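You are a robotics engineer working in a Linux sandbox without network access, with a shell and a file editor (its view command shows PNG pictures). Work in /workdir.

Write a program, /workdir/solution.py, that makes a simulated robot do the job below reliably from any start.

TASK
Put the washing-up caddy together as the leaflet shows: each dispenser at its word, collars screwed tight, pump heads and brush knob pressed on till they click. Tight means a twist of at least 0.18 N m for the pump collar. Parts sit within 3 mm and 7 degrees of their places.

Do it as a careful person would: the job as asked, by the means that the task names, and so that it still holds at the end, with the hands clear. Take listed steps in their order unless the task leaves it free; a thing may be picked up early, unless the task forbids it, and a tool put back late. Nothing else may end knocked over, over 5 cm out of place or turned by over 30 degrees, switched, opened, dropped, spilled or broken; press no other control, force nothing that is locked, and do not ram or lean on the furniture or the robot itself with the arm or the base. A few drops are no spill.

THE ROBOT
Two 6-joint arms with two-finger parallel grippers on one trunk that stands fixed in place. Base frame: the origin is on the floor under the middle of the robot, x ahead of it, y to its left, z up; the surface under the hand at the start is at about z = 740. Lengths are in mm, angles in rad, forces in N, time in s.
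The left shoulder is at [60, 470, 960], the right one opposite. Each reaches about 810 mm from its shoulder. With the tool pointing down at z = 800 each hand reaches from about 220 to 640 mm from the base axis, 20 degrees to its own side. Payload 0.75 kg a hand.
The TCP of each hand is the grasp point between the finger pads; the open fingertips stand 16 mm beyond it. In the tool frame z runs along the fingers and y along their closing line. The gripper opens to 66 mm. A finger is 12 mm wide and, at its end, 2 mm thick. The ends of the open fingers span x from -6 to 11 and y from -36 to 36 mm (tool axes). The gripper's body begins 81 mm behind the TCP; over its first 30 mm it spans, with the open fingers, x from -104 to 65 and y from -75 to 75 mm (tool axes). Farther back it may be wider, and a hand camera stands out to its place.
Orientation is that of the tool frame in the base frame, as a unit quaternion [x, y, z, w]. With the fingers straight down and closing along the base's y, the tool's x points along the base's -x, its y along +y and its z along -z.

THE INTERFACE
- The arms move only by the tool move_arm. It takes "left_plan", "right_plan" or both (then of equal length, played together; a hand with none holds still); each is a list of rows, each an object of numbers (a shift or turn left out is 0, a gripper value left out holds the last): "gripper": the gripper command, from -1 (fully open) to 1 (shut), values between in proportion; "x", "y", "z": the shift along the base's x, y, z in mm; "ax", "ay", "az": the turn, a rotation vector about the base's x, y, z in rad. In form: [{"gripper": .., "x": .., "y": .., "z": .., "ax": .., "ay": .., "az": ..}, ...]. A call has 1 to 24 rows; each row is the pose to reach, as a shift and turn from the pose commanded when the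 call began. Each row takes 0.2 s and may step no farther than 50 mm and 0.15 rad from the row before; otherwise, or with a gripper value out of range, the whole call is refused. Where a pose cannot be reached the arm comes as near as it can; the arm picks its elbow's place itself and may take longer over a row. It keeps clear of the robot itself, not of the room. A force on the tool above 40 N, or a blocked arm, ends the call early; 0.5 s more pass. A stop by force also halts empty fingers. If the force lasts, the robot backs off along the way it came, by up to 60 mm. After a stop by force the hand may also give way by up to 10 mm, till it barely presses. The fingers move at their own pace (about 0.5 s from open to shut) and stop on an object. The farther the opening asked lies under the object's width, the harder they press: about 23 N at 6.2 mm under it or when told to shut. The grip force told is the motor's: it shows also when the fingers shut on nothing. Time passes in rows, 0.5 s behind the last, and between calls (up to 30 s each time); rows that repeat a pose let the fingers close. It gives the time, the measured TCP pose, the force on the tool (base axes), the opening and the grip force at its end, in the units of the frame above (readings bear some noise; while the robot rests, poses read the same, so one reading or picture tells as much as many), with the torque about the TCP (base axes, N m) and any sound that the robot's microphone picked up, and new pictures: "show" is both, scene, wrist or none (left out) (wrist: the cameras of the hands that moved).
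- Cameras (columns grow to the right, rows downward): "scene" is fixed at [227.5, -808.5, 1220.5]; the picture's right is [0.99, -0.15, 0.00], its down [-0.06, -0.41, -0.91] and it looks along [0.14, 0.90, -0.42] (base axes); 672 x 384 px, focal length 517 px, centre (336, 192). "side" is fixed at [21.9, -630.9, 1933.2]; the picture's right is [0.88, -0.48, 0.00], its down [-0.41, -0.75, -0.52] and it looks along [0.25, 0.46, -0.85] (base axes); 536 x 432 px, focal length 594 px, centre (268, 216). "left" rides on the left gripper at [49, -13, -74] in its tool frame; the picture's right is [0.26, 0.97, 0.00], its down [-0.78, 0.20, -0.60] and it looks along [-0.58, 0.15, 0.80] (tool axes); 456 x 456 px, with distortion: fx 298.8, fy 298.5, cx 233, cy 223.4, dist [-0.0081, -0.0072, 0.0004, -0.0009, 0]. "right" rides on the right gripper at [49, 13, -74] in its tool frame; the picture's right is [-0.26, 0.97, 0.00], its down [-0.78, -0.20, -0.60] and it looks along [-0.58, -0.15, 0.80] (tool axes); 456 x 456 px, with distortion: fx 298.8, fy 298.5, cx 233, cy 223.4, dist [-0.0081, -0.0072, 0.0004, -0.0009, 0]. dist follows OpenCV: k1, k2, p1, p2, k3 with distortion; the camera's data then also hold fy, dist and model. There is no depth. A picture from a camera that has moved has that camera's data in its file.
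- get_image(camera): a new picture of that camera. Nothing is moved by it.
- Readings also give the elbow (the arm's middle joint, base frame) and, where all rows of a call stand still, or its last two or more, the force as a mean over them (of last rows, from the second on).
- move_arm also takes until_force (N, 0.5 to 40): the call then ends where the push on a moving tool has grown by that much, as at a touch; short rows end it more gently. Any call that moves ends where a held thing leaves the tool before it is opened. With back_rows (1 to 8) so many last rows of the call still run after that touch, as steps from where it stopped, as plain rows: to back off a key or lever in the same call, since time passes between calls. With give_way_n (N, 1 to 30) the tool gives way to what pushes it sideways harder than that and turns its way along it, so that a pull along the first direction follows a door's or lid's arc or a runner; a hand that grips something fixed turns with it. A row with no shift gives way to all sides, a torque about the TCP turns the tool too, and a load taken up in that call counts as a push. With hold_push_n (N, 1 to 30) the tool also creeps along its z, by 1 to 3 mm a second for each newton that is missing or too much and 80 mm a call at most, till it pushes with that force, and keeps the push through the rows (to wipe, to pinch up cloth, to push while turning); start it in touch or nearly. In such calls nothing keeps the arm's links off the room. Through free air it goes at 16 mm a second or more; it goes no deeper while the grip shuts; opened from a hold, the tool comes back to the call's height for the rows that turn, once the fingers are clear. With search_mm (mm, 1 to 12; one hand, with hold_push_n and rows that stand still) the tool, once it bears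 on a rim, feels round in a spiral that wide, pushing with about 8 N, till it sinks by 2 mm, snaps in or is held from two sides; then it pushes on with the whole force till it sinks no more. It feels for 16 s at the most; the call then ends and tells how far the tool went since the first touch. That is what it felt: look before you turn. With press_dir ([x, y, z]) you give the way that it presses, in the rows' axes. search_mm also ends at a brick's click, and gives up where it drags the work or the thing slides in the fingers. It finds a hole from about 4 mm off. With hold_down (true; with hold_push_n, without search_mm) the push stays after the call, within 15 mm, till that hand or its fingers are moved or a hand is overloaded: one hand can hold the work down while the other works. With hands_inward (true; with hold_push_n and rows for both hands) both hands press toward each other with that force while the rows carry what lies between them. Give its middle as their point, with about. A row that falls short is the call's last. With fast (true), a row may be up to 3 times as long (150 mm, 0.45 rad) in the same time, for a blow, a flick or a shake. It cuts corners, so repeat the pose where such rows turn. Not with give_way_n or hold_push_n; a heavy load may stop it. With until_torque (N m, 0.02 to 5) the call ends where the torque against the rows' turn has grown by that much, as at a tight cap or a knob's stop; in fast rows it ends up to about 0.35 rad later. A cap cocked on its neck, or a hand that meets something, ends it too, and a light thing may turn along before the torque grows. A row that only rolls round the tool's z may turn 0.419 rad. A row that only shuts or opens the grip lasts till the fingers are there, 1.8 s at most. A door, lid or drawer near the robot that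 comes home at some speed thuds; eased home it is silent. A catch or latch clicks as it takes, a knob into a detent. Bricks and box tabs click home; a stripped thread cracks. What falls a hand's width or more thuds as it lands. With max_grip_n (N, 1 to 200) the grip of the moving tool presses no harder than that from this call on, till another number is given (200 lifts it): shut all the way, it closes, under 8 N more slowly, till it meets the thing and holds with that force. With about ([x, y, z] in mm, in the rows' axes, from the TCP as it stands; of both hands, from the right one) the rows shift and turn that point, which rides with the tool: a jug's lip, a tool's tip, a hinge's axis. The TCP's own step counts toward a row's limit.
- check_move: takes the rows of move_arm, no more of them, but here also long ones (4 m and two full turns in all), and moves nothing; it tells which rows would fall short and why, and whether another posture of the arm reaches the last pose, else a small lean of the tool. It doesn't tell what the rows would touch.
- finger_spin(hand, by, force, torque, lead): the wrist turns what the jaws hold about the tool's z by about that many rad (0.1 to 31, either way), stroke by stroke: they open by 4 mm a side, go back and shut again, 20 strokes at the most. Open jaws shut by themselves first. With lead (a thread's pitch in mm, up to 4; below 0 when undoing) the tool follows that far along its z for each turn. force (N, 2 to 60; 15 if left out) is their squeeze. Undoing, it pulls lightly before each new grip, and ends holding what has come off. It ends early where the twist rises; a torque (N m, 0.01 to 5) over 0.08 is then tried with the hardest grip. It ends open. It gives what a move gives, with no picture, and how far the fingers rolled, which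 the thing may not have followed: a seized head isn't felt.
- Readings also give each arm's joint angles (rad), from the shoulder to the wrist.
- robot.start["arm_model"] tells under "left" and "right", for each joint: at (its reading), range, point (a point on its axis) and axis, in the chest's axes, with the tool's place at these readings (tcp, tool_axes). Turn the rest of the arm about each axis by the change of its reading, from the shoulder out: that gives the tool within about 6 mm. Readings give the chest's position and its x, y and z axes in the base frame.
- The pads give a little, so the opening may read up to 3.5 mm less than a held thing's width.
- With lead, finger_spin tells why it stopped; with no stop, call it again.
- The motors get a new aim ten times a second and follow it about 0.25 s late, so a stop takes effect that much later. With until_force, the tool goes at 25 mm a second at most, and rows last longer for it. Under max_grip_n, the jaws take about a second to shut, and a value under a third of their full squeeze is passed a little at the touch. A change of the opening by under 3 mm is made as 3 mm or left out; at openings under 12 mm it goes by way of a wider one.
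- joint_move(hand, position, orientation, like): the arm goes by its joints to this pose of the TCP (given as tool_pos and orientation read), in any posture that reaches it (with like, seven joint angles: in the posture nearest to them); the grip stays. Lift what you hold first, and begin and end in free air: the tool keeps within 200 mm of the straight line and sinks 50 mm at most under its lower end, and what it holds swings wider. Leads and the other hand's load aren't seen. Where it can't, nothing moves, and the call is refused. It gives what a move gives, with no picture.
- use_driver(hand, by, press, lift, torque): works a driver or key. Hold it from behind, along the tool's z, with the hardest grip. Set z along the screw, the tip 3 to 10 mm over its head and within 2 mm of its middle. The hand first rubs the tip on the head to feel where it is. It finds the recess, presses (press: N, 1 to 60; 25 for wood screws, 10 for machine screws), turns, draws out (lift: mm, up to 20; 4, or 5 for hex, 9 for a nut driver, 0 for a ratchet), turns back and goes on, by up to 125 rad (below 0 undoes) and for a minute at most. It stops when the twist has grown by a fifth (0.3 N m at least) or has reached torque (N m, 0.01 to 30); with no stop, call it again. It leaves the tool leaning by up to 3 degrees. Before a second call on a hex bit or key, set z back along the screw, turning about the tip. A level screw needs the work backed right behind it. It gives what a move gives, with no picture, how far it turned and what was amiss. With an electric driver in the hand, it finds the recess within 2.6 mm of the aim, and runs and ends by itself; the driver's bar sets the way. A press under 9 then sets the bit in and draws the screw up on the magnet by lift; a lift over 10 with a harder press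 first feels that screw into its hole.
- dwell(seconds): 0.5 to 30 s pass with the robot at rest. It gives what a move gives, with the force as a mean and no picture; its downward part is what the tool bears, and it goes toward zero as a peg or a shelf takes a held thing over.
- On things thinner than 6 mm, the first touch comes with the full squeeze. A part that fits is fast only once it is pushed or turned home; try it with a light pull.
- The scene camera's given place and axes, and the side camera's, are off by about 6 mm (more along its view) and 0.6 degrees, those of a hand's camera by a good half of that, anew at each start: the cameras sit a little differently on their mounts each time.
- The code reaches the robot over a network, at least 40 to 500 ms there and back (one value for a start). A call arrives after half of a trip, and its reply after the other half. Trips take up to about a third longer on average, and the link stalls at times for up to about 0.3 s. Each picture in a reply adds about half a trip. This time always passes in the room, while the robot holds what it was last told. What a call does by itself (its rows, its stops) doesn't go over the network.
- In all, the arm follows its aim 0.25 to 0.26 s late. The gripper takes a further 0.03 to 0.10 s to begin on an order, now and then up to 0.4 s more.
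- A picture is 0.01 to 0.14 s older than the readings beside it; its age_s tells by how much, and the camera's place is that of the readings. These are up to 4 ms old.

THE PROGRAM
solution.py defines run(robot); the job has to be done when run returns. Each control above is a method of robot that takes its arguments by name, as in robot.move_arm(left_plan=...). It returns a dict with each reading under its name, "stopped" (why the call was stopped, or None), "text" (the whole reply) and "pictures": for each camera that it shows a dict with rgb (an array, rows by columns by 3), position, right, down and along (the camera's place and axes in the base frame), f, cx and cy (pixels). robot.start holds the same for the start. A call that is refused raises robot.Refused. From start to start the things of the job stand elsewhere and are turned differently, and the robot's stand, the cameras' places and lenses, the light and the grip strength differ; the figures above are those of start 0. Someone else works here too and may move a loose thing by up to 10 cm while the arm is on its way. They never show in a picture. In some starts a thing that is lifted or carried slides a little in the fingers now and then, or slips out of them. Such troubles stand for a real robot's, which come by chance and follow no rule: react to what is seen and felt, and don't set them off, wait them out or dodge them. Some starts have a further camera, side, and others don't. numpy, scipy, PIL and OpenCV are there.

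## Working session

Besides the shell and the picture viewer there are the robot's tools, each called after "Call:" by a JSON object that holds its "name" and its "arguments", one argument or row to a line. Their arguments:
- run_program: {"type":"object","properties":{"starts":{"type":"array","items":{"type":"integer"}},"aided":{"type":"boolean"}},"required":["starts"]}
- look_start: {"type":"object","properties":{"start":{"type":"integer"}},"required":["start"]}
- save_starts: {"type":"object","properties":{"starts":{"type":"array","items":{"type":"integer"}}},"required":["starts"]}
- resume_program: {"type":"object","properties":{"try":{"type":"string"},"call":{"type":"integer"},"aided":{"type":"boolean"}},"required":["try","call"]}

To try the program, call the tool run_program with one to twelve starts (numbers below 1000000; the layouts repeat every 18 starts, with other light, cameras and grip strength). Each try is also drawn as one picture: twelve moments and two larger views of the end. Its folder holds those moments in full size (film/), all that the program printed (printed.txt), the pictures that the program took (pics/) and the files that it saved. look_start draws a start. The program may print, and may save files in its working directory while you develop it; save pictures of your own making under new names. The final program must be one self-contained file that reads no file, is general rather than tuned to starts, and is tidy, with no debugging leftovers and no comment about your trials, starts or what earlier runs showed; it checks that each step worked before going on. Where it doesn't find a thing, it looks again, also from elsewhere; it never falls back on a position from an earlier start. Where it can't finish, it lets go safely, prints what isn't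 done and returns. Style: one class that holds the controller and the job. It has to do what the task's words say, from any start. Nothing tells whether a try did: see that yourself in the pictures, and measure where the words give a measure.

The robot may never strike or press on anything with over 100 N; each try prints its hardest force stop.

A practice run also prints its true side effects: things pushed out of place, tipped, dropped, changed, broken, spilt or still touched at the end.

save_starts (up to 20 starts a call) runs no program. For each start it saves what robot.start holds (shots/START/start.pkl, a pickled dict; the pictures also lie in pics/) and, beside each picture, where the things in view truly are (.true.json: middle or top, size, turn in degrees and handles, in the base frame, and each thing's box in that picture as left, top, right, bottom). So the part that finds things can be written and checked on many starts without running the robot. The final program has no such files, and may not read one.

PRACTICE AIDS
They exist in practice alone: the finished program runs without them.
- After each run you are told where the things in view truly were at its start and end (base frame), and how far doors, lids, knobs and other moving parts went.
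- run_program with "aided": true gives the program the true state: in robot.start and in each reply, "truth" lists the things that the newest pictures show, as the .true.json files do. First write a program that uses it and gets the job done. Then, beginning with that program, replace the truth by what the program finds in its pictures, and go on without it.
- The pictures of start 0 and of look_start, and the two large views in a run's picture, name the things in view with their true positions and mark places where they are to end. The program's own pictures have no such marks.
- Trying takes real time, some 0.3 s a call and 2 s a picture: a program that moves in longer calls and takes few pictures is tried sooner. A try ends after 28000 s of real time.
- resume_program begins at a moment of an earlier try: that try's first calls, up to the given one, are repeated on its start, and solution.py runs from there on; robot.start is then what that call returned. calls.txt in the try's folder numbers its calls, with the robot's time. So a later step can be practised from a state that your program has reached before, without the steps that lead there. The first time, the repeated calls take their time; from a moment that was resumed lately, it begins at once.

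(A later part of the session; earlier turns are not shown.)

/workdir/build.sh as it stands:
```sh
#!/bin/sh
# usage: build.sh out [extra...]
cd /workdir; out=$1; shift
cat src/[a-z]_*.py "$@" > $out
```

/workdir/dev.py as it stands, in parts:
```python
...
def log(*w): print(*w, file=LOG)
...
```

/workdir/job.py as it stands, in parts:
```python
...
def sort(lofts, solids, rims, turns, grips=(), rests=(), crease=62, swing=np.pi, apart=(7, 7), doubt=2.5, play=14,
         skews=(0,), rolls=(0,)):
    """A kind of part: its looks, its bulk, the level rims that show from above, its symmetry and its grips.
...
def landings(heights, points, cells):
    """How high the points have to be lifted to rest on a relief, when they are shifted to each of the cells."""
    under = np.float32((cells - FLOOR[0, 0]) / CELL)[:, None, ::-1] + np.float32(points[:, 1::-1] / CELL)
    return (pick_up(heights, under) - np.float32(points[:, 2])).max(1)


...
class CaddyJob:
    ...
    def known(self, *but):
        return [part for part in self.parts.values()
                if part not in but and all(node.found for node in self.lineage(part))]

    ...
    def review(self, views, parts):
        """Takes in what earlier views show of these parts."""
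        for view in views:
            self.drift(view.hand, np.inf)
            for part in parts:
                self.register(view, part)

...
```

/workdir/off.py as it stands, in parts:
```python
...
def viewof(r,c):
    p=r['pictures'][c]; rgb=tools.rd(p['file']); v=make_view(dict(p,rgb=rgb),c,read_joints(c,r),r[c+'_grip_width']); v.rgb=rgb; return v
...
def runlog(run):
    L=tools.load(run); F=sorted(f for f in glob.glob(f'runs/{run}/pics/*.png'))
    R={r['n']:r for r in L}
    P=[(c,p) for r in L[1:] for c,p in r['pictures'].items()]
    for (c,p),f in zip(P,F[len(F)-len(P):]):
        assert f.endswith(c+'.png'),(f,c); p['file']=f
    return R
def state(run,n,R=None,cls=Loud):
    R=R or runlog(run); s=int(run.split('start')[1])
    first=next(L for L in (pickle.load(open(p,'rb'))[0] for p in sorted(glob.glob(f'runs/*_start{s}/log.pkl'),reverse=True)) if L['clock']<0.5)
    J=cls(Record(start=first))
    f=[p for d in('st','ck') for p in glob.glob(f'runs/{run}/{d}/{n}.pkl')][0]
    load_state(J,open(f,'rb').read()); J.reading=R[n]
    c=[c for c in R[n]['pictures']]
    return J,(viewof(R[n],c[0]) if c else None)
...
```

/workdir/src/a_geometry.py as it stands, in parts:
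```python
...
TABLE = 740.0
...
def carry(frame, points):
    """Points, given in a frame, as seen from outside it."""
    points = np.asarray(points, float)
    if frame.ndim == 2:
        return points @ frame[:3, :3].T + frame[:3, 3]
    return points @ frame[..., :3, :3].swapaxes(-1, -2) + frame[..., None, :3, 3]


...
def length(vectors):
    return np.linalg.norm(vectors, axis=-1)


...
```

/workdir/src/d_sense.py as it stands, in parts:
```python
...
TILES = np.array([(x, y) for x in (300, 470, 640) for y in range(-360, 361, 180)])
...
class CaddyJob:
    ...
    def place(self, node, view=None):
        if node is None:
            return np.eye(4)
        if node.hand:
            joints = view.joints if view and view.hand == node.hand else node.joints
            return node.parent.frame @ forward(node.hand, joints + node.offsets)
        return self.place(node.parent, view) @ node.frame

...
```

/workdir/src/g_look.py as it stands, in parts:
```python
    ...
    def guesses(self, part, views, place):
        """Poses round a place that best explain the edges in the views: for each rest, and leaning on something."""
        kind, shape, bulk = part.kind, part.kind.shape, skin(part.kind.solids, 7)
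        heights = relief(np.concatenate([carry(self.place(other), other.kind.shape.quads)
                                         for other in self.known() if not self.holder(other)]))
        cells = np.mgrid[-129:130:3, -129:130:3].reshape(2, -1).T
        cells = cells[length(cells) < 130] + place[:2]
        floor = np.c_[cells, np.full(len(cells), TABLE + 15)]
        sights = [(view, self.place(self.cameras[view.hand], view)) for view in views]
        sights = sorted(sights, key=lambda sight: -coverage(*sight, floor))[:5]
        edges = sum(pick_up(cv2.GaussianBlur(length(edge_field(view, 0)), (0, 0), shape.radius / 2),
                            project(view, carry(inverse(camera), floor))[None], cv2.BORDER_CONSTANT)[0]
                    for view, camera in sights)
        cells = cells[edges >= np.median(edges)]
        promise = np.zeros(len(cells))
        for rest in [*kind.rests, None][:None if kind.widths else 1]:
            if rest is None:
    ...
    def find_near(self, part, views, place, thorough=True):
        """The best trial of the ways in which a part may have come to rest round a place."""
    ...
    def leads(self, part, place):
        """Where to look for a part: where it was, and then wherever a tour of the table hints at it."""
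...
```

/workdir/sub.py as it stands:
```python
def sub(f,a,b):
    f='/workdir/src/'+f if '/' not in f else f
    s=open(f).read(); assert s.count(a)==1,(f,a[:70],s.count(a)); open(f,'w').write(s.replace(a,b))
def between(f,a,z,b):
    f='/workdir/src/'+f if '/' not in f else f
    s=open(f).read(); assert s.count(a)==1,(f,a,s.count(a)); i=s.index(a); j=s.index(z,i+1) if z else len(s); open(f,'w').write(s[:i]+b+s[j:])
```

```bash
cd /workdir; grep -v "^ snap\|^  see\|^  off\|^  entered" runs/035_start5/log.txt | cut -c1-210 | head -150
```

```text
MISHAP the DISH dispenser is out of the hands' reach
== search DISH dispenser call 144 t=430.6 cpu=1
  trials DISH dispenser [(0.41, 105, 89), (0.41, 104, 89), (0.41, 104, 89), (0.41, 102, 89), (0.33, 67, 94)] [229.94 105.45 765.82]
DISH dispenser 0.41
FOUND DISH dispenser [229.95 105.45 765.85] lean 90 parent None {('dish soap dispenser', 230.0, 106.0, 765.0, 90)}
MISHAP the DISH dispenser is out of the hands' reach
== search DISH dispenser call 157 t=483.4 cpu=38
  trials DISH dispenser [(0.42, 107, 90), (0.41, 105, 90), (0.41, 103, 90), (0.32, 64, 89), (0.31, 61, 88)] [230.28 105.61 766.1 ]
DISH dispenser 0.42
FOUND DISH dispenser [230.17 105.63 766.15] lean 90 parent None {('dish soap dispenser', 230.0, 106.0, 765.0, 90)}
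MISHAP the DISH dispenser is out of the hands' reach
== search DISH dispenser call 169 t=538.0 cpu=75
  trials DISH dispenser [(0.41, 106, 90), (0.41, 104, 90), (0.41, 103, 90), (0.36, 78, 89), (0.33, 63, 90)] [230.06 105.48 766.03]
DISH dispenser 0.41
FOUND DISH dispenser [230.06 105.48 766.07] lean 90 parent None {('dish soap dispenser', 230.0, 106.0, 765.0, 90)}
MISHAP the DISH dispenser is out of the hands' reach
== search DISH dispenser call 181 t=592.4 cpu=118
  trials DISH dispenser [(0.42, 107, 90), (0.41, 105, 90), (0.41, 103, 90), (0.41, 103, 90), (0.38, 91, 89)] [229.99 105.63 765.93]
DISH dispenser 0.42
FOUND DISH dispenser [229.88 105.7  766.05] lean 90 parent None {('dish soap dispenser', 230.0, 106.0, 765.0, 90)}
MISHAP the DISH dispenser is out of the hands' reach
== search DISH dispenser call 194 t=648.4 cpu=157
  trials DISH dispenser [(0.42, 108, 90), (0.41, 106, 90), (0.41, 104, 90), (0.35, 76, 90), (0.33, 72, 89)] [229.89 105.63 766.04]
DISH dispenser 0.42
FOUND DISH dispenser [229.92 105.63 766.08] lean 90 parent None {('dish soap dispenser', 230.0, 106.0, 765.0, 90)}
MISHAP the DISH dispenser is out of the hands' reach
== search DISH dispenser call 206 t=703.1 cpu=199
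  trials DISH dispenser [(0.41, 104, 90), (0.41, 104, 90), (0.41, 103, 90), (0.41, 103, 90), (0.4, 102, 90)] [229.92 105.69 766.14]
DISH dispenser 0.41
FOUND DISH dispenser [229.86 105.63 766.02] lean 90 parent None {('dish soap dispenser', 230.0, 106.0, 765.0, 90)}
MISHAP the DISH dispenser is out of the hands' reach
== search DISH dispenser call 219 t=759.0 cpu=237
  trials DISH dispenser [(0.42, 106, 89), (0.41, 103, 90), (0.41, 102, 90), (0.4, 99, 90), (0.32, 67, 89)] [230.03 105.63 765.99]
DISH dispenser 0.42
FOUND DISH dispenser [229.92 105.61 766.07] lean 90 parent None {('dish soap dispenser', 230.0, 106.0, 765.0, 90)}
MISHAP the DISH dispenser is out of the hands' reach
GAVE UP the DISH dispenser is out of the hands' reach
plan HANDS dispenser left 1.3 tilt 35 slant [-0.  0.  0.] spot None relay False
  grasp miss [-0.43 -0.62 -1.28 -0.17  0.06  0.21]
  width 22.8 24 32.9
  easiest 0.6574176858318455
DROP HANDS dispenser [459.8  -39.97 816.7 ] row 14 of 19
MISHAP the HANDS dispenser has slipped out
== search HANDS dispenser call 246 t=845.2 cpu=273
  trials HANDS dispenser [(0.11, -37, 108), (0.1, -38, 101), (0.1, -40, 96), (0.1, -40, 91), (0.09, -45, 0)] [504.42 -92.78 798.13]
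  trials HANDS dispenser [(0.19, 0, 99), (0.19, 0, 85), (0.18, -4, 119), (0.17, -8, 136), (0.16, -10, 90)] [595.28 -56.11 834.26]
HANDS dispenser 0.19
  trials HANDS dispenser [(0.18, -1, 87), (0.06, -53, 0), (0.05, -65, 0), (0.05, -65, 0), (0.08, -80, 0)] [ 593.02 -223.5   766.78]
  trials HANDS dispenser [(0.18, -9, 90), (0.17, -12, 90), (0.16, -15, 0), (0.15, -25, 90), (0.14, -32, 90)] [341.    15.   781.96]
  trials HANDS dispenser [(0.14, -23, 90), (0.15, -29, 90), (0.14, -34, 90), (0.13, -37, 0), (0.13, -38, 89)] [ 264.   -303.    789.39]
  trials HANDS dispenser [(0.18, -9, 90), (0.18, -12, 90), (0.16, -23, 90), (0.11, -31, 0), (0.11, -33, 0)] [335.55  19.02 780.89]
  trials HANDS dispenser [(0.0, 0, 90), (0.09, 0, 90), (0.07, 0, 90), (0.06, 0, 0), (0.06, 0, 90)] [ 637. -183. 1028.]
  trials HANDS dispenser [(0.0, 0, 0), (0.0, 0, 0), (0.0, 0, 0), (0.0, 0, 0), (0.0, 0, 0)] [ 625.  -66. 1057.]
  trials HANDS dispenser [(0.26, 20, 90), (0.27, 19, 89), (0.18, -1, 90), (0.18, -2, 90), (0.16, -4, 90)] [ 440.83 -422.08  767.05]
  trials HANDS dispenser [(0.3, 38, 91), (0.29, 32, 89), (0.28, 30, 91), (0.27, 29, 88), (0.28, 29, 91)] [ 266.47 -424.25  762.03]
  trials HANDS dispenser [(0.06, -54, 90), (0.06, -55, 0), (0.05, -57, 90), (0.05, -60, 90), (0.05, -60, 0)] [446.    69.   782.75]
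  trials HANDS dispenser [(0.14, -18, 89), (0.14, -23, 89), (0.11, -38, 90), (0.09, -49, 91), (0.1, -51, 0)] [182.74 236.69 765.39]
  trials HANDS dispenser [(0.24, 11, 86), (0.24, 10, 87), (0.19, 2, 89), (0.18, 0, 90), (0.14, -6, 90)] [ 716.92 -418.38  767.53]
  trials HANDS dispenser [(0.12, -10, 0), (0.12, -11, 0), (0.12, -11, 0), (0.12, -11, 0), (0.12, -12, 0)] [754. 174. 765.]
  trials HANDS dispenser [(0.17, -4, 89), (0.14, -15, 91), (0.14, -16, 92), (0.14, -18, 90), (0.13, -19, 89)] [464.55 429.9  766.69]
  trials HANDS dispenser [(0.15, -14, 90), (0.13, -21, 89), (0.13, -22, 89), (0.12, -23, 89), (0.12, -24, 88)] [388.02 420.88 764.01]
  trials HANDS dispenser [(0.19, 2, 90), (0.19, 1, 0), (0.18, 0, 0), (0.18, 0, 90), (0.15, -6, 90)] [721. 417. 765.]
MISHAP out of reach
== search HANDS dispenser call 327 t=1103.1 cpu=546
  trials HANDS dispenser [(0.1, -34, 89), (0.1, -35, 83), (0.09, -39, 71), (0.09, -39, 79), (0.09, -40, 79)] [507.42 -92.78 791.62]
  trials HANDS dispenser [(0.25, 22, 86), (0.21, 7, 85), (0.19, 0, 117), (0.19, -3, 149), (0.17, -7, 89)] [592.03 -56.2  833.79]
HANDS dispenser 0.25
  trials HANDS dispenser [(0.04, -59, 7), (0.04, -60, 2), (0.04, -63, 0), (0.06, -82, 88), (0.05, -84, 93)] [414.58 -96.91 802.05]
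  trials HANDS dispenser [(0.17, -11, 90), (0.17, -15, 89), (0.15, -23, 0), (0.15, -26, 82), (0.13, -34, 0)] [347.66  12.46 787.16]
  trials HANDS dispenser [(0.11, -31, 89), (0.08, -43, 89), (0.1, -43, 0), (0.07, -44, 92), (0.07, -49, 92)] [ 183.31 -148.27  762.23]
  trials HANDS dispenser [(0.18, -10, 90), (0.17, -15, 90), (0.16, -17, 93), (0.15, -24, 90), (0.15, -29, 89)] [335.57  18.96 785.88]
  trials HANDS dispenser [(0.0, 0, 0), (0.0, 0, 0), (0.0, 0, 90), (0.0, 0, 90), (0.0, 0, 90)] [ 601.   -252.   1056.73]
  trials HANDS dispenser [(0.17, -5, 4), (0.15, -9, 0), (0.15, -10, 0), (0.15, -11, 0), (0.13, -13, 90)] [ 567.34 -118.77  846.3 ]
  trials HANDS dispenser [(0.28, 21, 91), (0.24, 14, 89), (0.19, 1, 0), (0.18, 0, 90), (0.16, -5, 90)] [ 479.17 -424.82  762.68]
  trials HANDS dispenser [(0.27, 27, 89), (0.26, 19, 87), (0.24, 14, 86), (0.23, 12, 0), (0.22, 10, 0)] [ 296.35 -416.29  764.71]
  trials HANDS dispenser [(0.06, -60, 0), (0.06, -60, 0), (0.07, -61, 90), (0.06, -62, 90), (0.05, -64, 90)] [441.79  66.58 782.54]
  trials HANDS dispenser [(0.13, -23, 91), (0.12, -25, 91), (0.12, -25, 90), (0.09, -53, 90), (0.08, -56, 0)] [183.5  217.33 762.55]
  trials HANDS dispenser [(0.26, 14, 90), (0.19, 1, 89), (0.18, 0, 90), (0.17, -2, 90), (0.16, -2, 90)] [ 710.24 -419.54  764.27]
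  trials HANDS dispenser [(0.14, -8, 0), (0.14, -9, 0), (0.14, -11, 90), (0.12, -12, 0), (0.12, -13, 0)] [661. 159. 794.]
  trials HANDS dispenser [(0.15, -9, 93), (0.15, -10, 89), (0.13, -18, 91), (0.13, -19, 89), (0.13, -19, 0)] [464.88 424.91 762.16]
  trials HANDS dispenser [(0.2, 3, 0), (0.17, -4, 0), (0.17, -6, 92), (0.16, -10, 91), (0.14, -19, 0)] [324. 456. 794.]
  trials HANDS dispenser [(0.21, 5, 90), (0.19, 2, 0), (0.19, 1, 87), (0.19, 0, 90), (0.19, 0, 90)] [553. 456. 765.]
  trials HANDS dispenser [(0.24, 21, 90), (0.24, 19, 91), (0.23, 15, 90), (0.22, 11, 92), (0.21, 7, 89)] [ 491.17 -454.82  765.  ]
HANDS dispenser 0.24
  trials HANDS dispenser [(0.25, 25, 90), (0.24, 21, 90), (0.2, 5, 91), (0.2, 3, 90), (0.19, 0, 87)] [ 278.35 -422.29  765.  ]
HANDS dispenser 0.25
  trials HANDS dispenser [(0.13, -22, 86), (0.12, -24, 90), (0.13, -30, 0), (0.1, -30, 89), (0.1, -30, 91)] [ 782.24 -365.54  778.77]
  trials HANDS dispenser [(0.21, 6, 91), (0.18, -3, 90), (0.17, -9, 92), (0.17, -9, 90), (0.15, -16, 91)] [ 766.46 -422.89  760.88]
HANDS dispenser 0.21
  trials HANDS dispenser [(0.2, 2, 92), (0.16, -10, 88), (0.13, -24, 0), (0.12, -27, 0), (0.05, -69, 0)] [ 596.84 -216.73  763.28]
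  trials HANDS dispenser [(0.16, -20, 90), (0.16, -23, 90), (0.15, -23, 0), (0.16, -25, 89), (0.15, -27, 90)] [350.     6.   792.01]
  trials HANDS dispenser [(0.12, -26, 90), (0.11, -30, 86), (0.08, -38, 89), (0.09, -38, 94), (0.08, -39, 92)] [ 210. -198.  765.]
  trials HANDS dispenser [(0.18, -10, 92), (0.17, -16, 90), (0.16, -20, 90), (0.15, -24, 90), (0.15, -28, 90)] [335.29  20.19 782.04]
  trials HANDS dispenser [(0.0, 0, 0), (0.0, 0, 90), (0.0, 0, 90), (0.0, 0, 90), (0.08, 0, 90)] [ 601.   -243.   1056.44]
  trials HANDS dispenser [(0.25, 6, 91), (0.2, 3, 4), (0.18, 2, 92), (0.18, 2, 90), (0.17, 2, 90)] [ 576.68 -117.25 1011.13]
  trials HANDS dispenser [(0.26, 15, 89), (0.24, 12, 90), (0.23, 11, 90), (0.22, 8, 86), (0.19, 1, 0)] [ 562.58 -423.41  766.41]
  trials HANDS dispenser [(0.28, 28, 88), (0.27, 27, 92), (0.27, 26, 89), (0.27, 23, 90), (0.24, 17, 0)] [ 293.2  -420.31  766.77]
  trials HANDS dispenser [(0.06, -63, 0), (0.06, -64, 89), (0.05, -65, 90), (0.05, -65, 0), (0.05, -65, 0)] [443.41  67.75 783.86]
  trials HANDS dispenser [(0.15, -15, 87), (0.14, -19, 91), (0.13, -21, 88), (0.12, -23, 92), (0.12, -23, 92)] [185.87 188.39 764.96]
  trials HANDS dispenser [(0.23, 8, 89), (0.19, 1, 88), (0.18, 0, 90), (0.18, 0, 89), (0.16, -1, 90)] [ 711.98 -424.08  764.  ]
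  trials HANDS dispenser [(0.14, -9, 0), (0.1, -9, 90), (0.13, -10, 0), (0.1, -11, 90), (0.12, -13, 0)] [700. 153. 765.]
  trials HANDS dispenser [(0.13, -15, 91), (0.14, -19, 88), (0.13, -19, 91), (0.12, -26, 0), (0.12, -26, 88)] [464.27 423.14 762.64]
  trials HANDS dispenser [(0.14, -19, 90), (0.13, -23, 88), (0.12, -24, 89), (0.13, -25, 89), (0.12, -25, 91)] [387.81 414.3  767.4 ]
  trials HANDS dispenser [(0.19, 0, 90), (0.15, -7, 0), (0.14, -9, 90), (0.14, -10, 90), (0.14, -10, 90)] [550. 444. 765.]
  trials HANDS dispenser [(0.28, 45, 90), (0.27, 36, 90), (0.26, 35, 90), (0.24, 22, 90), (0.23, 17, 90)] [ 287.2  -441.31  765.  ]
HANDS dispenser 0.28
  trials HANDS dispenser [(0.25, 28, 90), (0.25, 27, 90), (0.25, 25, 90), (0.24, 23, 90), (0.22, 12, 90)] [ 558.54 -456.64  765.57]
HANDS dispenser 0.25
  trials HANDS dispenser [(0.16, -12, 92), (0.14, -21, 77), (0.14, -22, 105), (0.15, -22, 166), (0.15, -23, 87)] [564.68 -90.25 829.35]
HANDS dispenser 0.16
MISHAP the HANDS dispenser is nowhere to be seen
GAVE UP the HANDS dispenser is nowhere to be seen
plan grid left 1.9 tilt 40 slant [-0.  0. -0.] spot None relay False
  grasp miss [-0.17 -0.14 -0.59  0.2   0.37 -0.34]
  width 8.7 10 33.2
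  easiest 0.8689513120751892
DROP grid [445.05 273.53 816.01] row 6 of 19
MISHAP the grid has slipped out
== search grid call 555 t=1851.3 cpu=1163
  trials grid [(0.39, 272, 0), (0.38, 271, 0), (0.38, 270, 0), (0.37, 250, 0), (0.35, 233, 0)] [445.68 274.08 768.02]
  trials grid [(0.35, 196, 0), (0.34, 191, 0), (0.33, 176, 0), (0.33, 175, 0), (0.28, 117, 0)] [446.   273.94 767.93]
grid 0.35
FOUND grid [446.04 273.94 767.95] lean 0 parent None {('drain grid', 445.0, 274.0, 768.0, 0)}
plan grid left 1.9 tilt 40 slant [-0.  0. -0.] spot None relay False
MISHAP the grid is not where it was
== search grid call 583 t=1965.9 cpu=1280
  trials grid [(0.45, 270, 0), (0.44, 264, 0), (0.44, 263, 0), (0.36, 180, 0), (0.34, 163, 0)] [512.86 287.91 767.99]
  trials grid [(0.46, 329, 0), (0.46, 328, 0), (0.46, 321, 0), (0.45, 320, 0), (0.39, 247, 0)] [513.13 288.3  767.93]
grid 0.46
FOUND grid [513.12 288.3  767.95] lean 0 parent None {('drain grid', 512.0, 288.0, 768.0, 0)}
plan grid left 1.9 tilt 40 slant [-0.  0. -0.] spot None relay False
  grasp miss [ 0.18 -0.22 -0.76  0.02  0.11  0.13]
  width 8.7 10 32.7
  easiest 0.8668376307612221
  seated [-0.46 -0.14  0.91 -0.14  0.03  0.07]
  in place? grid [-0.78 -0.84  0.49 -0.31  0.09 -0.01]
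== grid call 629 t=2111.9 cpu=1413
plan pumice left 4.4 tilt -30 slant [-0.  0.  0.] spot None relay False
  grasp miss [ 1.13  1.96 -2.52 -0.46 -0.33 -0.24]
  width 23.9 25 32.8
  easiest 2.0888113041721654
DROP pumice [495.38  29.69 834.  ] row 14 of 19
MISHAP the pumice has slipped out
== search pumice call 643 t=2140.9 cpu=1414
  trials pumice [(0.18, -4, 54), (0.17, -6, 55), (0.15, -11, 46), (0.15, -11, 59), (0.15, -11, 90)] [507.43 -92.8  808.6 ]
  trials pumice [(0.16, -6, 0), (0.13, -8, 0), (0.16, -8, 63), (0.16, -10, 90), (0.13, -11, 0)] [ 594.43 -125.8   766.9 ]
pumice 0.16
  trials pumice [(0.28, 20, 90), (0.23, 9, 87), (0.21, 5, 87), (0.21, 4, 87), (0.18, -2, 90)] [572.   78.  752.5]
  trials pumice [(0.1, -23, 88), (0.08, -24, 83), (0.08, -24, 92), (0.09, -25, 3), (0.07, -26, 94)] [276.01  39.34 791.83]
  trials pumice [(0.15, -6, 0), (0.14, -6, 88), (0.14, -8, 0), (0.13, -9, 2), (0.08, -27, 0)] [ 566.79 -106.64  807.95]
```

View /workdir/runs/035_start5/film.png

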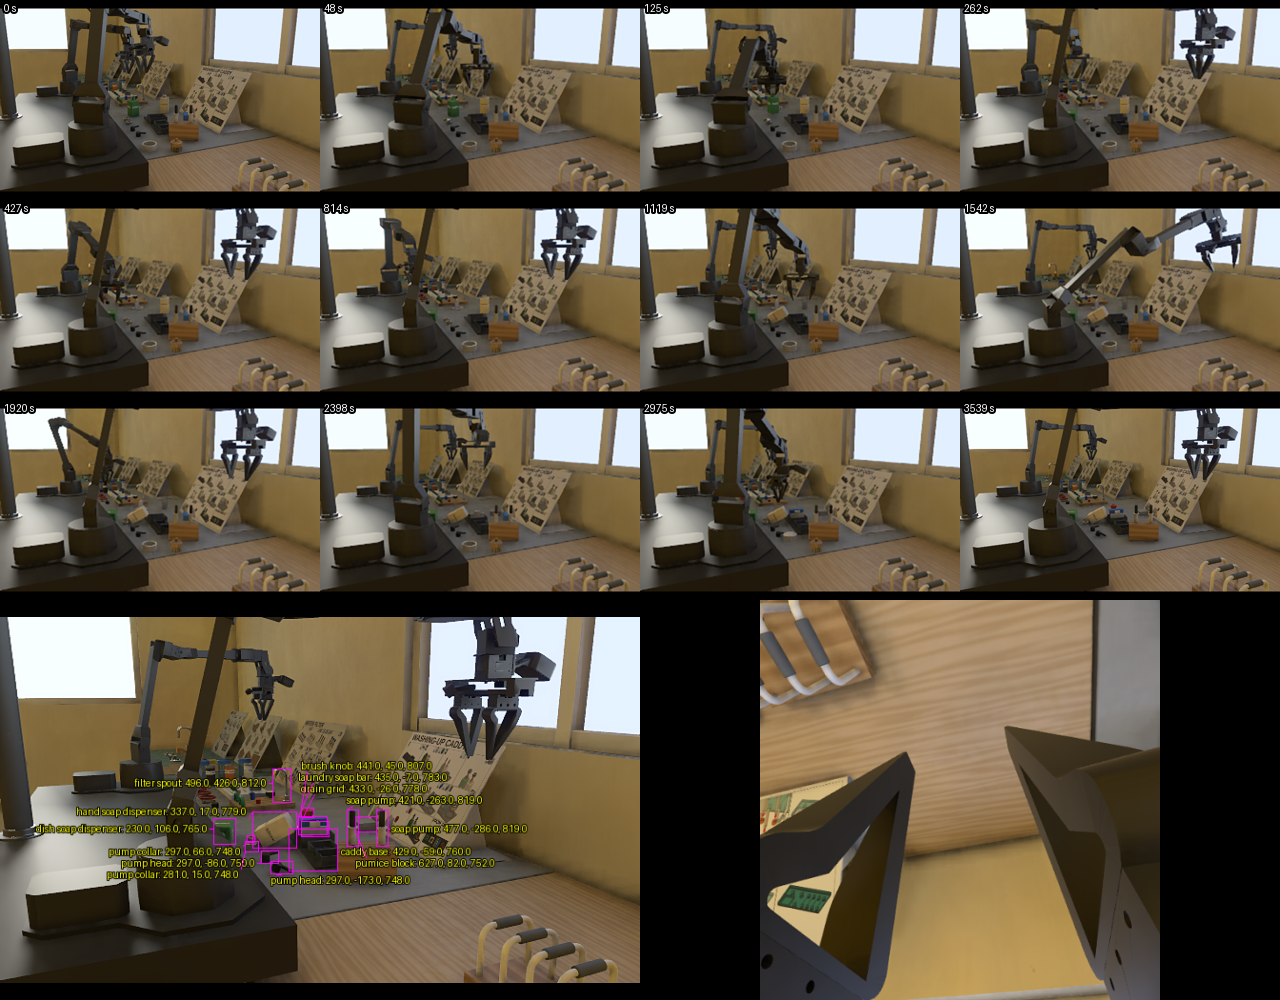

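```bash
cd /workdir; grep -v "^ snap\|^  see\|^  off\|^  entered\|^  trials" runs/035_start5/log.txt | cut -c1-230 | sed -n '62,200p'; grep -n "FRINGE\|^TILES\|^SURVEY" -A1 src/d_sense.py | head -20
```

```text
grid 0.46
FOUND grid [513.12 288.3  767.95] lean 0 parent None {('drain grid', 512.0, 288.0, 768.0, 0)}
plan grid left 1.9 tilt 40 slant [-0.  0. -0.] spot None relay False
  grasp miss [ 0.18 -0.22 -0.76  0.02  0.11  0.13]
  width 8.7 10 32.7
  easiest 0.8668376307612221
  seated [-0.46 -0.14  0.91 -0.14  0.03  0.07]
  in place? grid [-0.78 -0.84  0.49 -0.31  0.09 -0.01]
== grid call 629 t=2111.9 cpu=1413
plan pumice left 4.4 tilt -30 slant [-0.  0.  0.] spot None relay False
  grasp miss [ 1.13  1.96 -2.52 -0.46 -0.33 -0.24]
  width 23.9 25 32.8
  easiest 2.0888113041721654
DROP pumice [495.38  29.69 834.  ] row 14 of 19
MISHAP the pumice has slipped out
== search pumice call 643 t=2140.9 cpu=1414
pumice 0.16
pumice 0.31
FOUND pumice [596.04  95.85 765.1 ] lean 66 parent None {('pumice block', 589.0, 92.0, 752.0, 90)}
plan pumice left 5.8 tilt 90 slant [0. 0. 0.] spot None relay True
  grasp miss [ 0.12  0.36 -1.79 -0.24 -0.06  0.1 ]
  width 0.0 54 24.4
MISHAP the pumice is not between the fingers
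== search pumice call 745 t=2467.9 cpu=1655
pumice 0.34
FOUND pumice [621.39  85.09 762.62] lean 50 parent None {('pumice block', 627.0, 82.0, 752.0, 90)}
MISHAP the pumice is out of the hands' reach
== search pumice call 758 t=2514.9 cpu=1678
pumice 0.33
FOUND pumice [614.15  78.51 781.38] lean 10 parent None set()
MISHAP the pumice is out of the hands' reach
== search pumice call 770 t=2553.8 cpu=1695
pumice 0.34
FOUND pumice [615.78  80.11 778.46] lean 4 parent None {('pumice block', 627.0, 82.0, 752.0, 90)}
MISHAP the pumice is out of the hands' reach
== search pumice call 783 t=2594.0 cpu=1711
pumice 0.34
FOUND pumice [619.45  86.12 766.73] lean 27 parent None {('pumice block', 627.0, 82.0, 752.0, 90)}
MISHAP the pumice is out of the hands' reach
== search pumice call 797 t=2635.3 cpu=1728
pumice 0.36
FOUND pumice [614.46  82.41 767.76] lean 8 parent None {('pumice block', 627.0, 82.0, 752.0, 90)}
MISHAP the pumice is out of the hands' reach
== search pumice call 809 t=2674.2 cpu=1744
pumice 0.34
FOUND pumice [620.39  86.18 767.17] lean 30 parent None {('pumice block', 627.0, 82.0, 752.0, 90)}
MISHAP the pumice is out of the hands' reach
GAVE UP the pumice is out of the hands' reach
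plan soap right 3.3 tilt 10 slant [-0.  0. -0.] spot None relay False
  grasp miss [ 1.21  0.88  1.31 -0.07  0.22 -0.19]
  width 24.3 25 32.5
  easiest 11.067328158527047
DROP soap [558.47 -92.99 827.72] row 4 of 17
  !! 834 move_arm None ['heard: thud']
MISHAP the soap has slipped out
== search soap call 837 t=2745.6 cpu=1763
soap 0.58
FOUND soap [559.93 -92.5  766.9 ] lean 0 parent None {('laundry soap bar', 559.0, -91.0, 767.0, 0)}
plan soap right 3.4 tilt 10 slant [ 0.  0. -0.] spot None relay False
  grasp miss [ 1.02 -0.65 -0.86 -0.    0.01  0.11]
  width 24.3 25 32.7
  easiest 2.2319399209411173
  centred [-0.17 -0.64  0.14  0.16  0.3   0.23]
  in place? soap [-0.01 -0.43  0.25  0.2  -0.25  0.32]
== soap call 897 t=2900.7 cpu=1817
plan dish right 3.4 tilt 15 slant [-0.  0. -0.] spot None relay False
  grasp miss [-1.12  2.12 -0.73 -0.55 -0.4  -0.09]
  width 55.1 56 32.7
  easiest 2.694655960141794
DROP dish [ 352.07 -263.79  865.54] row 9 of 25
MISHAP the dish has slipped out
== search dish call 912 t=2930.2 cpu=1819
dish 0.17
dish 0.53
FOUND dish [ 321.83 -220.26  749.42] lean 179 parent None {('brush dish', 322.0, -220.0, 752.0, 180)}
plan dish right 15.3 tilt -180 slant [0. 0. 0.] spot None relay True
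  grasp miss [-0.44 -0.43 -4.57  0.07 -0.21 -0.26]
  !! 1005 move_arm stopped in row 1 (right hand): the force on the tool passed its limit at 40 N (the readings are from after the stop); the commanded pose is now the measured one []
MISHAP stopped in row 1 (right hand): the force on the tool passed its limit at 40 N (the readings are from after the stop); the commanded pose is now the measured one
plan dish right 15.1 tilt -180 slant [ 0.  0. -0.] spot None relay True
  !! 1012 move_arm stopped in row 6 (right hand): the force on the tool passed its limit at 40 N (the readings are from after the stop); the commanded pose is now the measured one []
MISHAP stopped in row 6 (right hand): the force on the tool passed its limit at 40 N (the readings are from after the stop); the commanded pose is now the measured one
plan dish right 15.1 tilt -180 slant [0. 0. 0.] spot None relay True
  grasp miss [-0.15  0.22 -4.37 -0.1   0.33 -0.07]
  !! 1021 move_arm stopped in row 1 (right hand): the force on the tool passed its limit at 40 N (the readings are from after the stop); the commanded pose is now the measured one []
MISHAP stopped in row 1 (right hand): the force on the tool passed its limit at 40 N (the readings are from after the stop); the commanded pose is now the measured one
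plan dish right 15.1 tilt -180 slant [0. 0. 0.] spot None relay True
  grasp miss [ 0.46 -0.63 -4.23 -0.01  0.02  0.2 ]
  width 54.0 56 33.4
  meeting 3.2 (array([ 409.75,  -27.15, 1184.45]), array([ 0.  ,  0.99, -0.13]), array([ 0.  , -0.99, -0.13])) [ 0.18 -0.18 -0.97]
  grasp miss [-0.69 -0.29 -0.23  0.13  0.03 -0.07]
  width 54.3 56 32.7
  easiest 1.5799761622810171
  seated [ 0.78  0.07  0.69 -0.08 -0.24  0.02]
  in place? dish [-0.37 -0.12  0.6   0.03  0.32  0.05]
== dish call 1065 t=3313.1 cpu=1895
plan brush right 2.2 tilt 20 slant [ 0.  0. -0.] spot None relay False
  grasp miss [ 0.91  0.8  -0.26 -0.21  0.26  0.08]
  width 42.6 44 33.1
  easiest 1.7916009804763255
DROP brush [ 371.12 -371.4   841.13] row 4 of 32
  !! 1077 move_arm None ['heard: thud']
MISHAP the brush has slipped out
== search brush call 1080 t=3344.7 cpu=1897
brush 0.43
FOUND brush [ 394.03 -389.77  761.77] lean 88 parent None {('brush head', 395.0, -388.0, 762.0, 89)}
plan brush right 3.4 tilt -105 slant [-0.  0. -0.] spot None relay True
  grasp miss [ 0.6  -1.73 -0.95  0.33 -0.17  0.04]
  width 42.6 44 33.3
  meeting 1.8 (array([407.04, -30.98, 996.31]), array([ 0.  ,  0.79, -0.61]), array([ 0.  , -0.79, -0.61])) [-0. -0. -1.]
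  grasp miss [ 1.85  0.36 -0.59 -0.13  0.08  0.35]
  width 42.6 44 32.8
  easiest 1.1293644071156788
  seated [-0.17 -0.61  0.39 -0.04 -0.13 -0.21]
  in place? brush [-0.48 -0.26  0.78 -0.2   0.19 -0.04]
== brush call 1131 t=3474.0 cpu=1926
plan knob right 0.8 tilt 20 slant [-0.  0. -0.] spot None relay False
  grasp miss [-0.7   1.8  -3.74 -0.34  0.23  0.15]
  width 30.4 32 33.4
  easiest 0.41604342756283974
  seated [ 0.56 -0.69  0.38 -0.16 -0.18  0.13]
  press False [2.1 0.9 5.2]
  press False [-1.7 -3.1  8.2]
  press False [ 6.6  7.8 13.9]
  press False [ 8.9 10.4 15.4]
  !! 1155 move_arm None ['heard: snap']
  press True [ 1.7  1.7 16.4]
  in place? knob [ 0.03  0.06 -0.34  0.23  0.36 -0.03]
== knob call 1159 t=3529.6 cpu=1928
5:SURVEY = [(400, 100, 950, -0.8), (400, 200, 950, -1.8), (300, 150, 1000, 0), (450, 220, 960, -0.2),
6-          (430, 260, 960, 0.7), (320, 330, 1000, 0), (350, 200, 970, 1.7)]
7:FRINGE = [(300, 300, 980, -2.6), (230, 200, 980, -2.0), (230, 60, 980, -1.6)]
8:TILES = np.array([(x, y) for x in (300, 470, 640) for y in range(-360, 361, 180)])
9-WOBBLE = np.repeat([0.6, 0.003], 3)
```

```bash
cd /workdir; for d in runs/02[5-9]* runs/03[0-3]*; do if [ -f $d/log.txt ] && ! grep -q "^DROP" $d/log.txt; then n=$(grep -c "^MISHAP" $d/log.txt); if [ $n -gt 0 ]; then echo "$d: $(grep '^MISHAP\|^GAVE' $d/log.txt | cut -c8-60 | sort | uniq -c | tr '\n' ';' | tr -s ' ')"; else echo -n "[$(basename $d)] "; fi; fi; done
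```

```text
runs/025_start0:  3 out of reach; 1 the first head did not click; 1 the first head does not go in; 1 the first pump is not where it was;
runs/025_start1:  1 stopped in row 11 (left hand): the held thing left th; 2 stopped in row 12 (left hand): the held thing left th; 1 stopped in row 5 (left hand): the held thing left the; 1 stopped in row 6 (left hand): the held thing left the; 1 stopped in row 7 (left hand): the force on the tool p;
runs/025_start5:  2 stopped in row 11 (right hand): the held thing left t; 1 stopped in row 12 (right hand): the held thing left t; 1 stopped in row 14 (right hand): the held thing left t; 2 stopped in row 5 (right hand): the held thing left th;
runs/025_start7:  3 out of reach; 1 the first head did not click; 1 the first head does not go in; 1 the first pump is not where it was;
runs/026_start7:  1 the grid does not go in;
runs/027_start1:  1 stopped in row 12 (left hand): the held thing left th; 1 stopped in row 15 (left hand): the held thing left th; 1 stopped in row 17 (left hand): the held thing left th; 1 stopped in row 19 (left hand): the held thing left th; 1 the first collar is not between the fingers; 1 the first collar is not where it was;
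[028_start0] [028_start1] runs/028_start12:  6 the knob did not click;
runs/028_start3:  1 the pumice does not go down;
runs/028_start5:  2 the first head did not click; 2 the first pump is not where it was; 2 the first pump is nowhere to be seen;
[028_start7] [029_start12] runs/030_start20:  1 the second collar is not where it was;
runs/030_start22:  1 the second head is not where it was;
runs/030_start24:  1 the second collar is not where it was; 1 the second pump is not where it was;
runs/030_start26:  1 the brush is nowhere to be seen; 1 stopped in row 7 (right hand): the held thing left th; 5 the brush is nowhere to be seen;
runs/030_start27:  1 the second head is not where it was;
[030_start28] runs/030_start29:  1 the dish has slid too far in the fingers;
[030_start31] [030_start32] [030_start33] runs/030_start34:  1 the grid does not go down;
runs/030_start35:  1 the pumice does not go in; 1 stopped in row 6 (left hand): the held thing left the; 4 the pumice does not go in; 1 the pumice is not where it was;
runs/032_start36:  2 the first collar does not go down;
[032_start37] runs/032_start38:  1 the pumice is nowhere to be seen; 2 stopped in row 4 (left hand): the force on the tool p; 1 stopped in row 5 (left hand): the force on the tool p; 1 stopped in row 5 (left hand): the held thing left the; 1 stopped in row 8 (left hand): the held thing left the; 1 the pumice is nowhere to be seen;
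[032_start39] runs/032_start40:  1 the soap has slid too far in the fingers;
runs/032_start41:  1 the first head is not where it was;
runs/032_start42:  1 stopped in row 8 (right hand): the held thing left th; 1 the brush is not where it was;
runs/032_start43:  1 no free way; 7 no free way; 4 the pumice does not go in; 9 there is no way to take the soap;
runs/032_start44:  1 the first head is not where it was;
runs/032_start45:  1 the knob is not where it was;
runs/032_start46:  1 stopped in row 5 (left hand): the held thing left the; 1 the first collar is not where it was;
runs/032_start47:  1 stopped in row 11 (right hand): the held thing left t; 1 stopped in row 12 (right hand): the held thing left t;
[033_start48] [033_start49] [033_start50] [033_start51] runs/033_start52:  1 the first head is not where it was;
[033_start53] runs/033_start54:  1 the second collar is not where it was;
runs/033_start55:  1 the second head is not where it was;
runs/033_start56:  1 the second pump is not where it was;
runs/033_start57:  1 the HANDS dispenser does not go down;
runs/033_start58:  1 the first head is not where it was;
[033_start59] 
```

```bash
cd /workdir; cat > ed11.py <<'E'
from sub import *
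between('g_look.py','''            trials = []
            for tile in TILES''','''            part.upset = True

    def search''','''            trials = []
            for tile in TILES[np.argsort(length(TILES - place[:2]))]:
                trials.append(self.find_near(part, views, tile, length(tile - place[:2]) < 220))
                if trials[-1].score > 0.42:
                    yield trials.pop().middle
            trials.sort(key=lambda trial: length(trial.middle - place) / 2500 - trial.score)
            yield from (trial.middle for trial in trials[:3])
''')
E
python ed11.py; grep -n "def relief" -A22 src/*.py | cut -d- -f3- | cut -c1-140; grep -n "def judge" -B1 -A62 src/d_sense.py | cut -d- -f2- ; grep -n "def state" -A14 off.py; grep -n "def runlog" -A14 off.py
```

```text
src/c_pictures.py:198:def relief(quads):
    """The height of the table, or of the highest of these faces, at each cell."""
    heights = np.full(FLOOR.shape[:2], TABLE, np.float32)
    for quad in quads[np.argsort(quads[..., 2].max(1))]:
        cv2.fillConvexPoly(heights, np.int32((quad[:, :2] - FLOOR[0, 0]) / CELL + 0.5)[:, ::-1], quad[:, 2].max())
    return heights


def landings(heights, points, cells):
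    """How high the points have to be lifted to rest on a relief, when they are shifted to each of the cells."""
    under = np.float32((cells - FLOOR[0, 0]) / CELL)[:, None, ::-1] + np.float32(points[:, 1::-1] / CELL)
    return (pick_up(heights, under) - np.float32(points[:, 2])).max(1)


def distinct(frames, kind, count):
    """The first few of these poses in which a kind of part looks different."""
    corners, chosen = skin(kind.solids, 30), []
    for frame in frames:
        points = carry(frame, corners)
        if all(length(points[:, None] - carry(other, corners)).min(1).max() > 5 for other in chosen):
            chosen.append(frame)
        if len(chosen) == count:
            break

237:    def judge(self, part, frame, views, doubt):
        """How well the views bear out that a part is at about this pose, how much it explains, and its pose by them."""
        with self.supposing():
            self.put_at(part, frame, doubt)
            self.review(views, [part])
            fits = [(self.match(view, part), view) for view in views]
            fits = [(fit.quality * self.likeness(view, part) ** 0.5, fit.count) for fit, view in fits if fit]
            qualities, counts = np.reshape(fits, (-1, 2)).T
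            weights = np.minimum(counts / part.kind.shape.radius, 2)
            return Record(score=qualities @ weights / (0.3 + weights.sum()), merit=(qualities - 0.2) @ counts,
                          frame=part.frame, middle=carry(part.frame, part.kind.shape.middle))

    def accept(self, part, trials, views, doubt):
        """Takes a part to be where the best of the trials has it, if that is good enough."""
        best = max(trials, key=lambda trial: trial.score, default=Record(score=0))
        self.note(part.name, round(float(best.score), 2))
        if best.score > 0.3:
            self.put_at(part, best.frame, doubt)
            self.review(views, [part])
        return best.score > 0.3

    def planes(self, views, blur):
        """The edges of the views on a level plane, as a function of its height."""
        sights = [(view, self.place(self.cameras[view.hand], view),
                   free_mask(view, self.screens(view)[:1])) for view in views]
        return lru_cache(None)(lambda height: plan_view(sights, height, blur))

    def vacant(self, part):
        """The cells of the table at which a part could stand."""
        cells = np.dstack([FLOOR, np.full(FLOOR.shape[:2], TABLE + 5)])
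        least = min(part.kind.solids[0, 3:5].min() - 3, 20)
        free = np.ones(FLOOR.shape[:2], bool)
        for other in self.known(part):
            if other.parent is None:
                free &= gaps(other.kind.solids[:1], carry(inverse(other.frame), cells)) > least
        return free

    def find(self, part, views, planes, area=True):
        """Searches the views for a part that stands on the table, and tells whether it is there."""
        trials = []
        for frame in rim_matches(part.kind, planes, area & self.vacant(part), 20):
            trials.append(self.judge(part, frame, views, part.kind.doubt))
            if len(trials) > 1 and max(trial.score for trial in trials) > 0.42:
                break
        return self.accept(part, trials, views, 2)

    def find_base(self, views):
        """Finds the base while the arms' errors are still unknown, from the views toward the middle."""
        base, everywhere = self.parts["base"], np.ones(FLOOR.shape[:2], bool)
        trials = [self.judge(base, frame, [view] + [other for other in views[:4] if other is not view], 15)
                  for view in views[:2] for frame in rim_matches(base.kind, self.planes([view], 2.5), everywhere, 2)]
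        return self.accept(base, trials, views, 15)

    def calibrate(self, views, share):
        """Takes in the survey anew, from the present estimates and with this share of the first doubt."""
        self.spread = share ** 2 * self.first_spread
        for part in self.known():
            self.put_at(part, part.frame, 2)
        for hand in HANDS:
            own = [view for view in views if view.hand == hand]
            for view in [silhouette(own)] + own[:3]:
                self.register(view, self.fingers(hand, view.opening), 0.5)
        self.review(views, self.known())
89:def state(run,n,R=None,cls=Loud):
90-    R=R or runlog(run); s=int(run.split('start')[1])
91-    first=next(L for L in (pickle.load(open(p,'rb'))[0] for p in sorted(glob.glob(f'runs/*_start{s}/log.pkl'),reverse=True)) if L['clock']<0.5)
92-    J=cls(Record(start=first))
93-    f=[p for d in('st','ck') for p in glob.glob(f'runs/{run}/{d}/{n}.pkl')][0]
94-    load_state(J,open(f,'rb').read()); J.reading=R[n]
95-    c=[c for c in R[n]['pictures']]
96-    return J,(viewof(R[n],c[0]) if c else None)
97-def redo(J,v,*names):
98-    J.snap=lambda h:v
99-    J.look(v.hand,*[J.parts[n] for n in names])
100-def azimuth_of(tool): return np.arctan2(-tool[0, 1], tool[1, 1])
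101-import re
102-def searches(pattern):
103-    out=[]
82:def runlog(run):
83-    L=tools.load(run); F=sorted(f for f in glob.glob(f'runs/{run}/pics/*.png'))
84-    R={r['n']:r for r in L}
85-    P=[(c,p) for r in L[1:] for c,p in r['pictures'].items()]
86-    for (c,p),f in zip(P,F[len(F)-len(P):]):
87-        assert f.endswith(c+'.png'),(f,c); p['file']=f
88-    return R
89-def state(run,n,R=None,cls=Loud):
90-    R=R or runlog(run); s=int(run.split('start')[1])
91-    first=next(L for L in (pickle.load(open(p,'rb'))[0] for p in sorted(glob.glob(f'runs/*_start{s}/log.pkl'),reverse=True)) if L['clock']<0.5)
92-    J=cls(Record(start=first))
93-    f=[p for d in('st','ck') for p in glob.glob(f'runs/{run}/{d}/{n}.pkl')][0]
94-    load_state(J,open(f,'rb').read()); J.reading=R[n]
95-    c=[c for c in R[n]['pictures']]
96-    return J,(viewof(R[n],c[0]) if c else None)
```

```bash
cd /workdir; python - <<'E'
from sub import *
sub('g_look.py','''        cells = cells[length(cells) < 130] + place[:2]
''','''        cells = cells[length(cells) < 130] + place[:2]
        cells = cells[landings(heights, np.zeros((1, 3)), cells) < TABLE + 130]
''')
E
cat > t41.py <<'E'
from off import *
run='035_start5'; R=runlog(run)
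lines=open(f'runs/{run}/log.txt').read().split('\n')
def case(start,name,skip=10):
    i=[k for k,l in enumerate(lines) if l.startswith('== search') and f'call {start} ' in l][0]
    snaps=[l.split() for l in lines[i:] if l.startswith(' snap')][skip:skip+20]
    J,_=state(run,int(snaps[-1][1]),R)
    V=[viewof(R[int(n)],h) for _,n,h in snaps]; V=[V[k+d] for k in range(10) for d in (0,10)]
    J.review(V,J.known()); J.tour=lambda *a:V
    p=J.parts[name]; place=carry(J.place(p),p.kind.shape.middle); t0=time.time()
    g=J.leads(p,place)
    for _ in range(4): print('LEAD',next(g),round(time.time()-t0))
case(246,'HANDS dispenser')
E
export OMP_NUM_THREADS=1 OPENBLAS_NUM_THREADS=1; python t41.py 2>&1 | cut -c1-170
```

```text
Traceback (most recent call last):
  File "/workdir/t41.py", line 2, in <module>
    run='035_start5'; R=runlog(run)
                        ~~~~~~^^^^^
  File "/workdir/off.py", line 87, in runlog
    assert f.endswith(c+'.png'),(f,c); p['file']=f
           ~~~~~~~~~~^^^^^^^^^^
AssertionError: ('runs/035_start5/pics/1031_right.png', 'left')
```

```bash
cd /workdir; sed -i "s|F=sorted(f for f in glob.glob(f'runs/{run}/pics/\*.png'))|F=sorted(glob.glob(f'runs/{run}/pics/*.png'),key=lambda f:(int(os.path.basename(f).split('_')[0]),f))|" off.py; export OMP_NUM_THREADS=1 OPENBLAS_NUM_THREADS=1; python t41.py 2>&1 | cut -c1-170
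```

```text
LEAD [ 420.42 -101.78  861.34] 0
  trials HANDS dispenser [(0.18, -1, 87), (0.18, -1, 99), (0.06, -52, 0), (0.05, -64, 0), (0.06, -65, 0)] [ 592.72 -223.38  766.93]
  trials HANDS dispenser [(0.4, 123, 60), (0.32, 74, 119), (0.25, 31, 52), (0.24, 29, 51), (0.22, 14, 53)] [352.4    9.21 789.58]
  trials HANDS dispenser [(0.15, -21, 76), (0.14, -25, 62), (0.13, -25, 90), (0.14, -26, 60), (0.14, -29, 71)] [ 273.   -306.    808.26]
  trials HANDS dispenser [(0.4, 124, 60), (0.32, 72, 118), (0.22, 14, 89), (0.2, 4, 126), (0.2, 3, 86)] [351.98   9.39 790.04]
  trials HANDS dispenser [(0.19, 2, 91), (0.18, 2, 92), (0.17, 0, 90), (0.08, 0, 90), (0.07, 0, 90)] [ 585.94 -220.55 1006.16]
  trials HANDS dispenser [(0.29, 23, 89), (0.24, 12, 3), (0.23, 10, 86), (0.21, 5, 90), (0.2, 3, 89)] [607.38  -8.94 910.26]
  trials HANDS dispenser [(0.26, 18, 89), (0.18, 0, 90), (0.18, -1, 90), (0.17, -2, 90), (0.17, -2, 90)] [ 476.74 -424.69  764.42]
  trials HANDS dispenser [(0.3, 38, 91), (0.28, 32, 89), (0.29, 32, 89), (0.28, 30, 91), (0.28, 29, 90)] [ 266.47 -424.25  762.03]
  trials HANDS dispenser [(0.06, -53, 90), (0.06, -55, 91), (0.05, -56, 90), (0.06, -57, 0), (0.06, -58, 0)] [446.    69.   782.75]
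  trials HANDS dispenser [(0.14, -18, 89), (0.14, -23, 89), (0.11, -37, 90), (0.09, -49, 91), (0.09, -51, 0)] [182.74 236.69 765.39]
  trials HANDS dispenser [(0.24, 11, 86), (0.24, 10, 87), (0.19, 2, 89), (0.18, 0, 90), (0.15, -6, 90)] [ 716.98 -418.19  767.46]
  trials HANDS dispenser [(0.13, -8, 0), (0.13, -8, 0), (0.13, -10, 90), (0.12, -10, 90), (0.12, -10, 0)] [666.87 161.83 794.  ]
  trials HANDS dispenser [(0.17, -4, 89), (0.15, -14, 91), (0.14, -16, 92), (0.14, -18, 90), (0.13, -19, 89)] [464.55 429.9  766.69]
  trials HANDS dispenser [(0.15, -15, 90), (0.13, -19, 88), (0.13, -20, 89), (0.13, -21, 89), (0.13, -22, 89)] [388.02 420.88 764.01]
  trials HANDS dispenser [(0.19, 2, 0), (0.19, 1, 0), (0.19, 1, 90), (0.18, 0, 90), (0.15, -6, 90)] [574.98 445.84 794.  ]
LEAD [352.4    9.21 789.58] 301
LEAD [351.98   9.39 790.04] 301
LEAD [607.38  -8.94 910.26] 301
```

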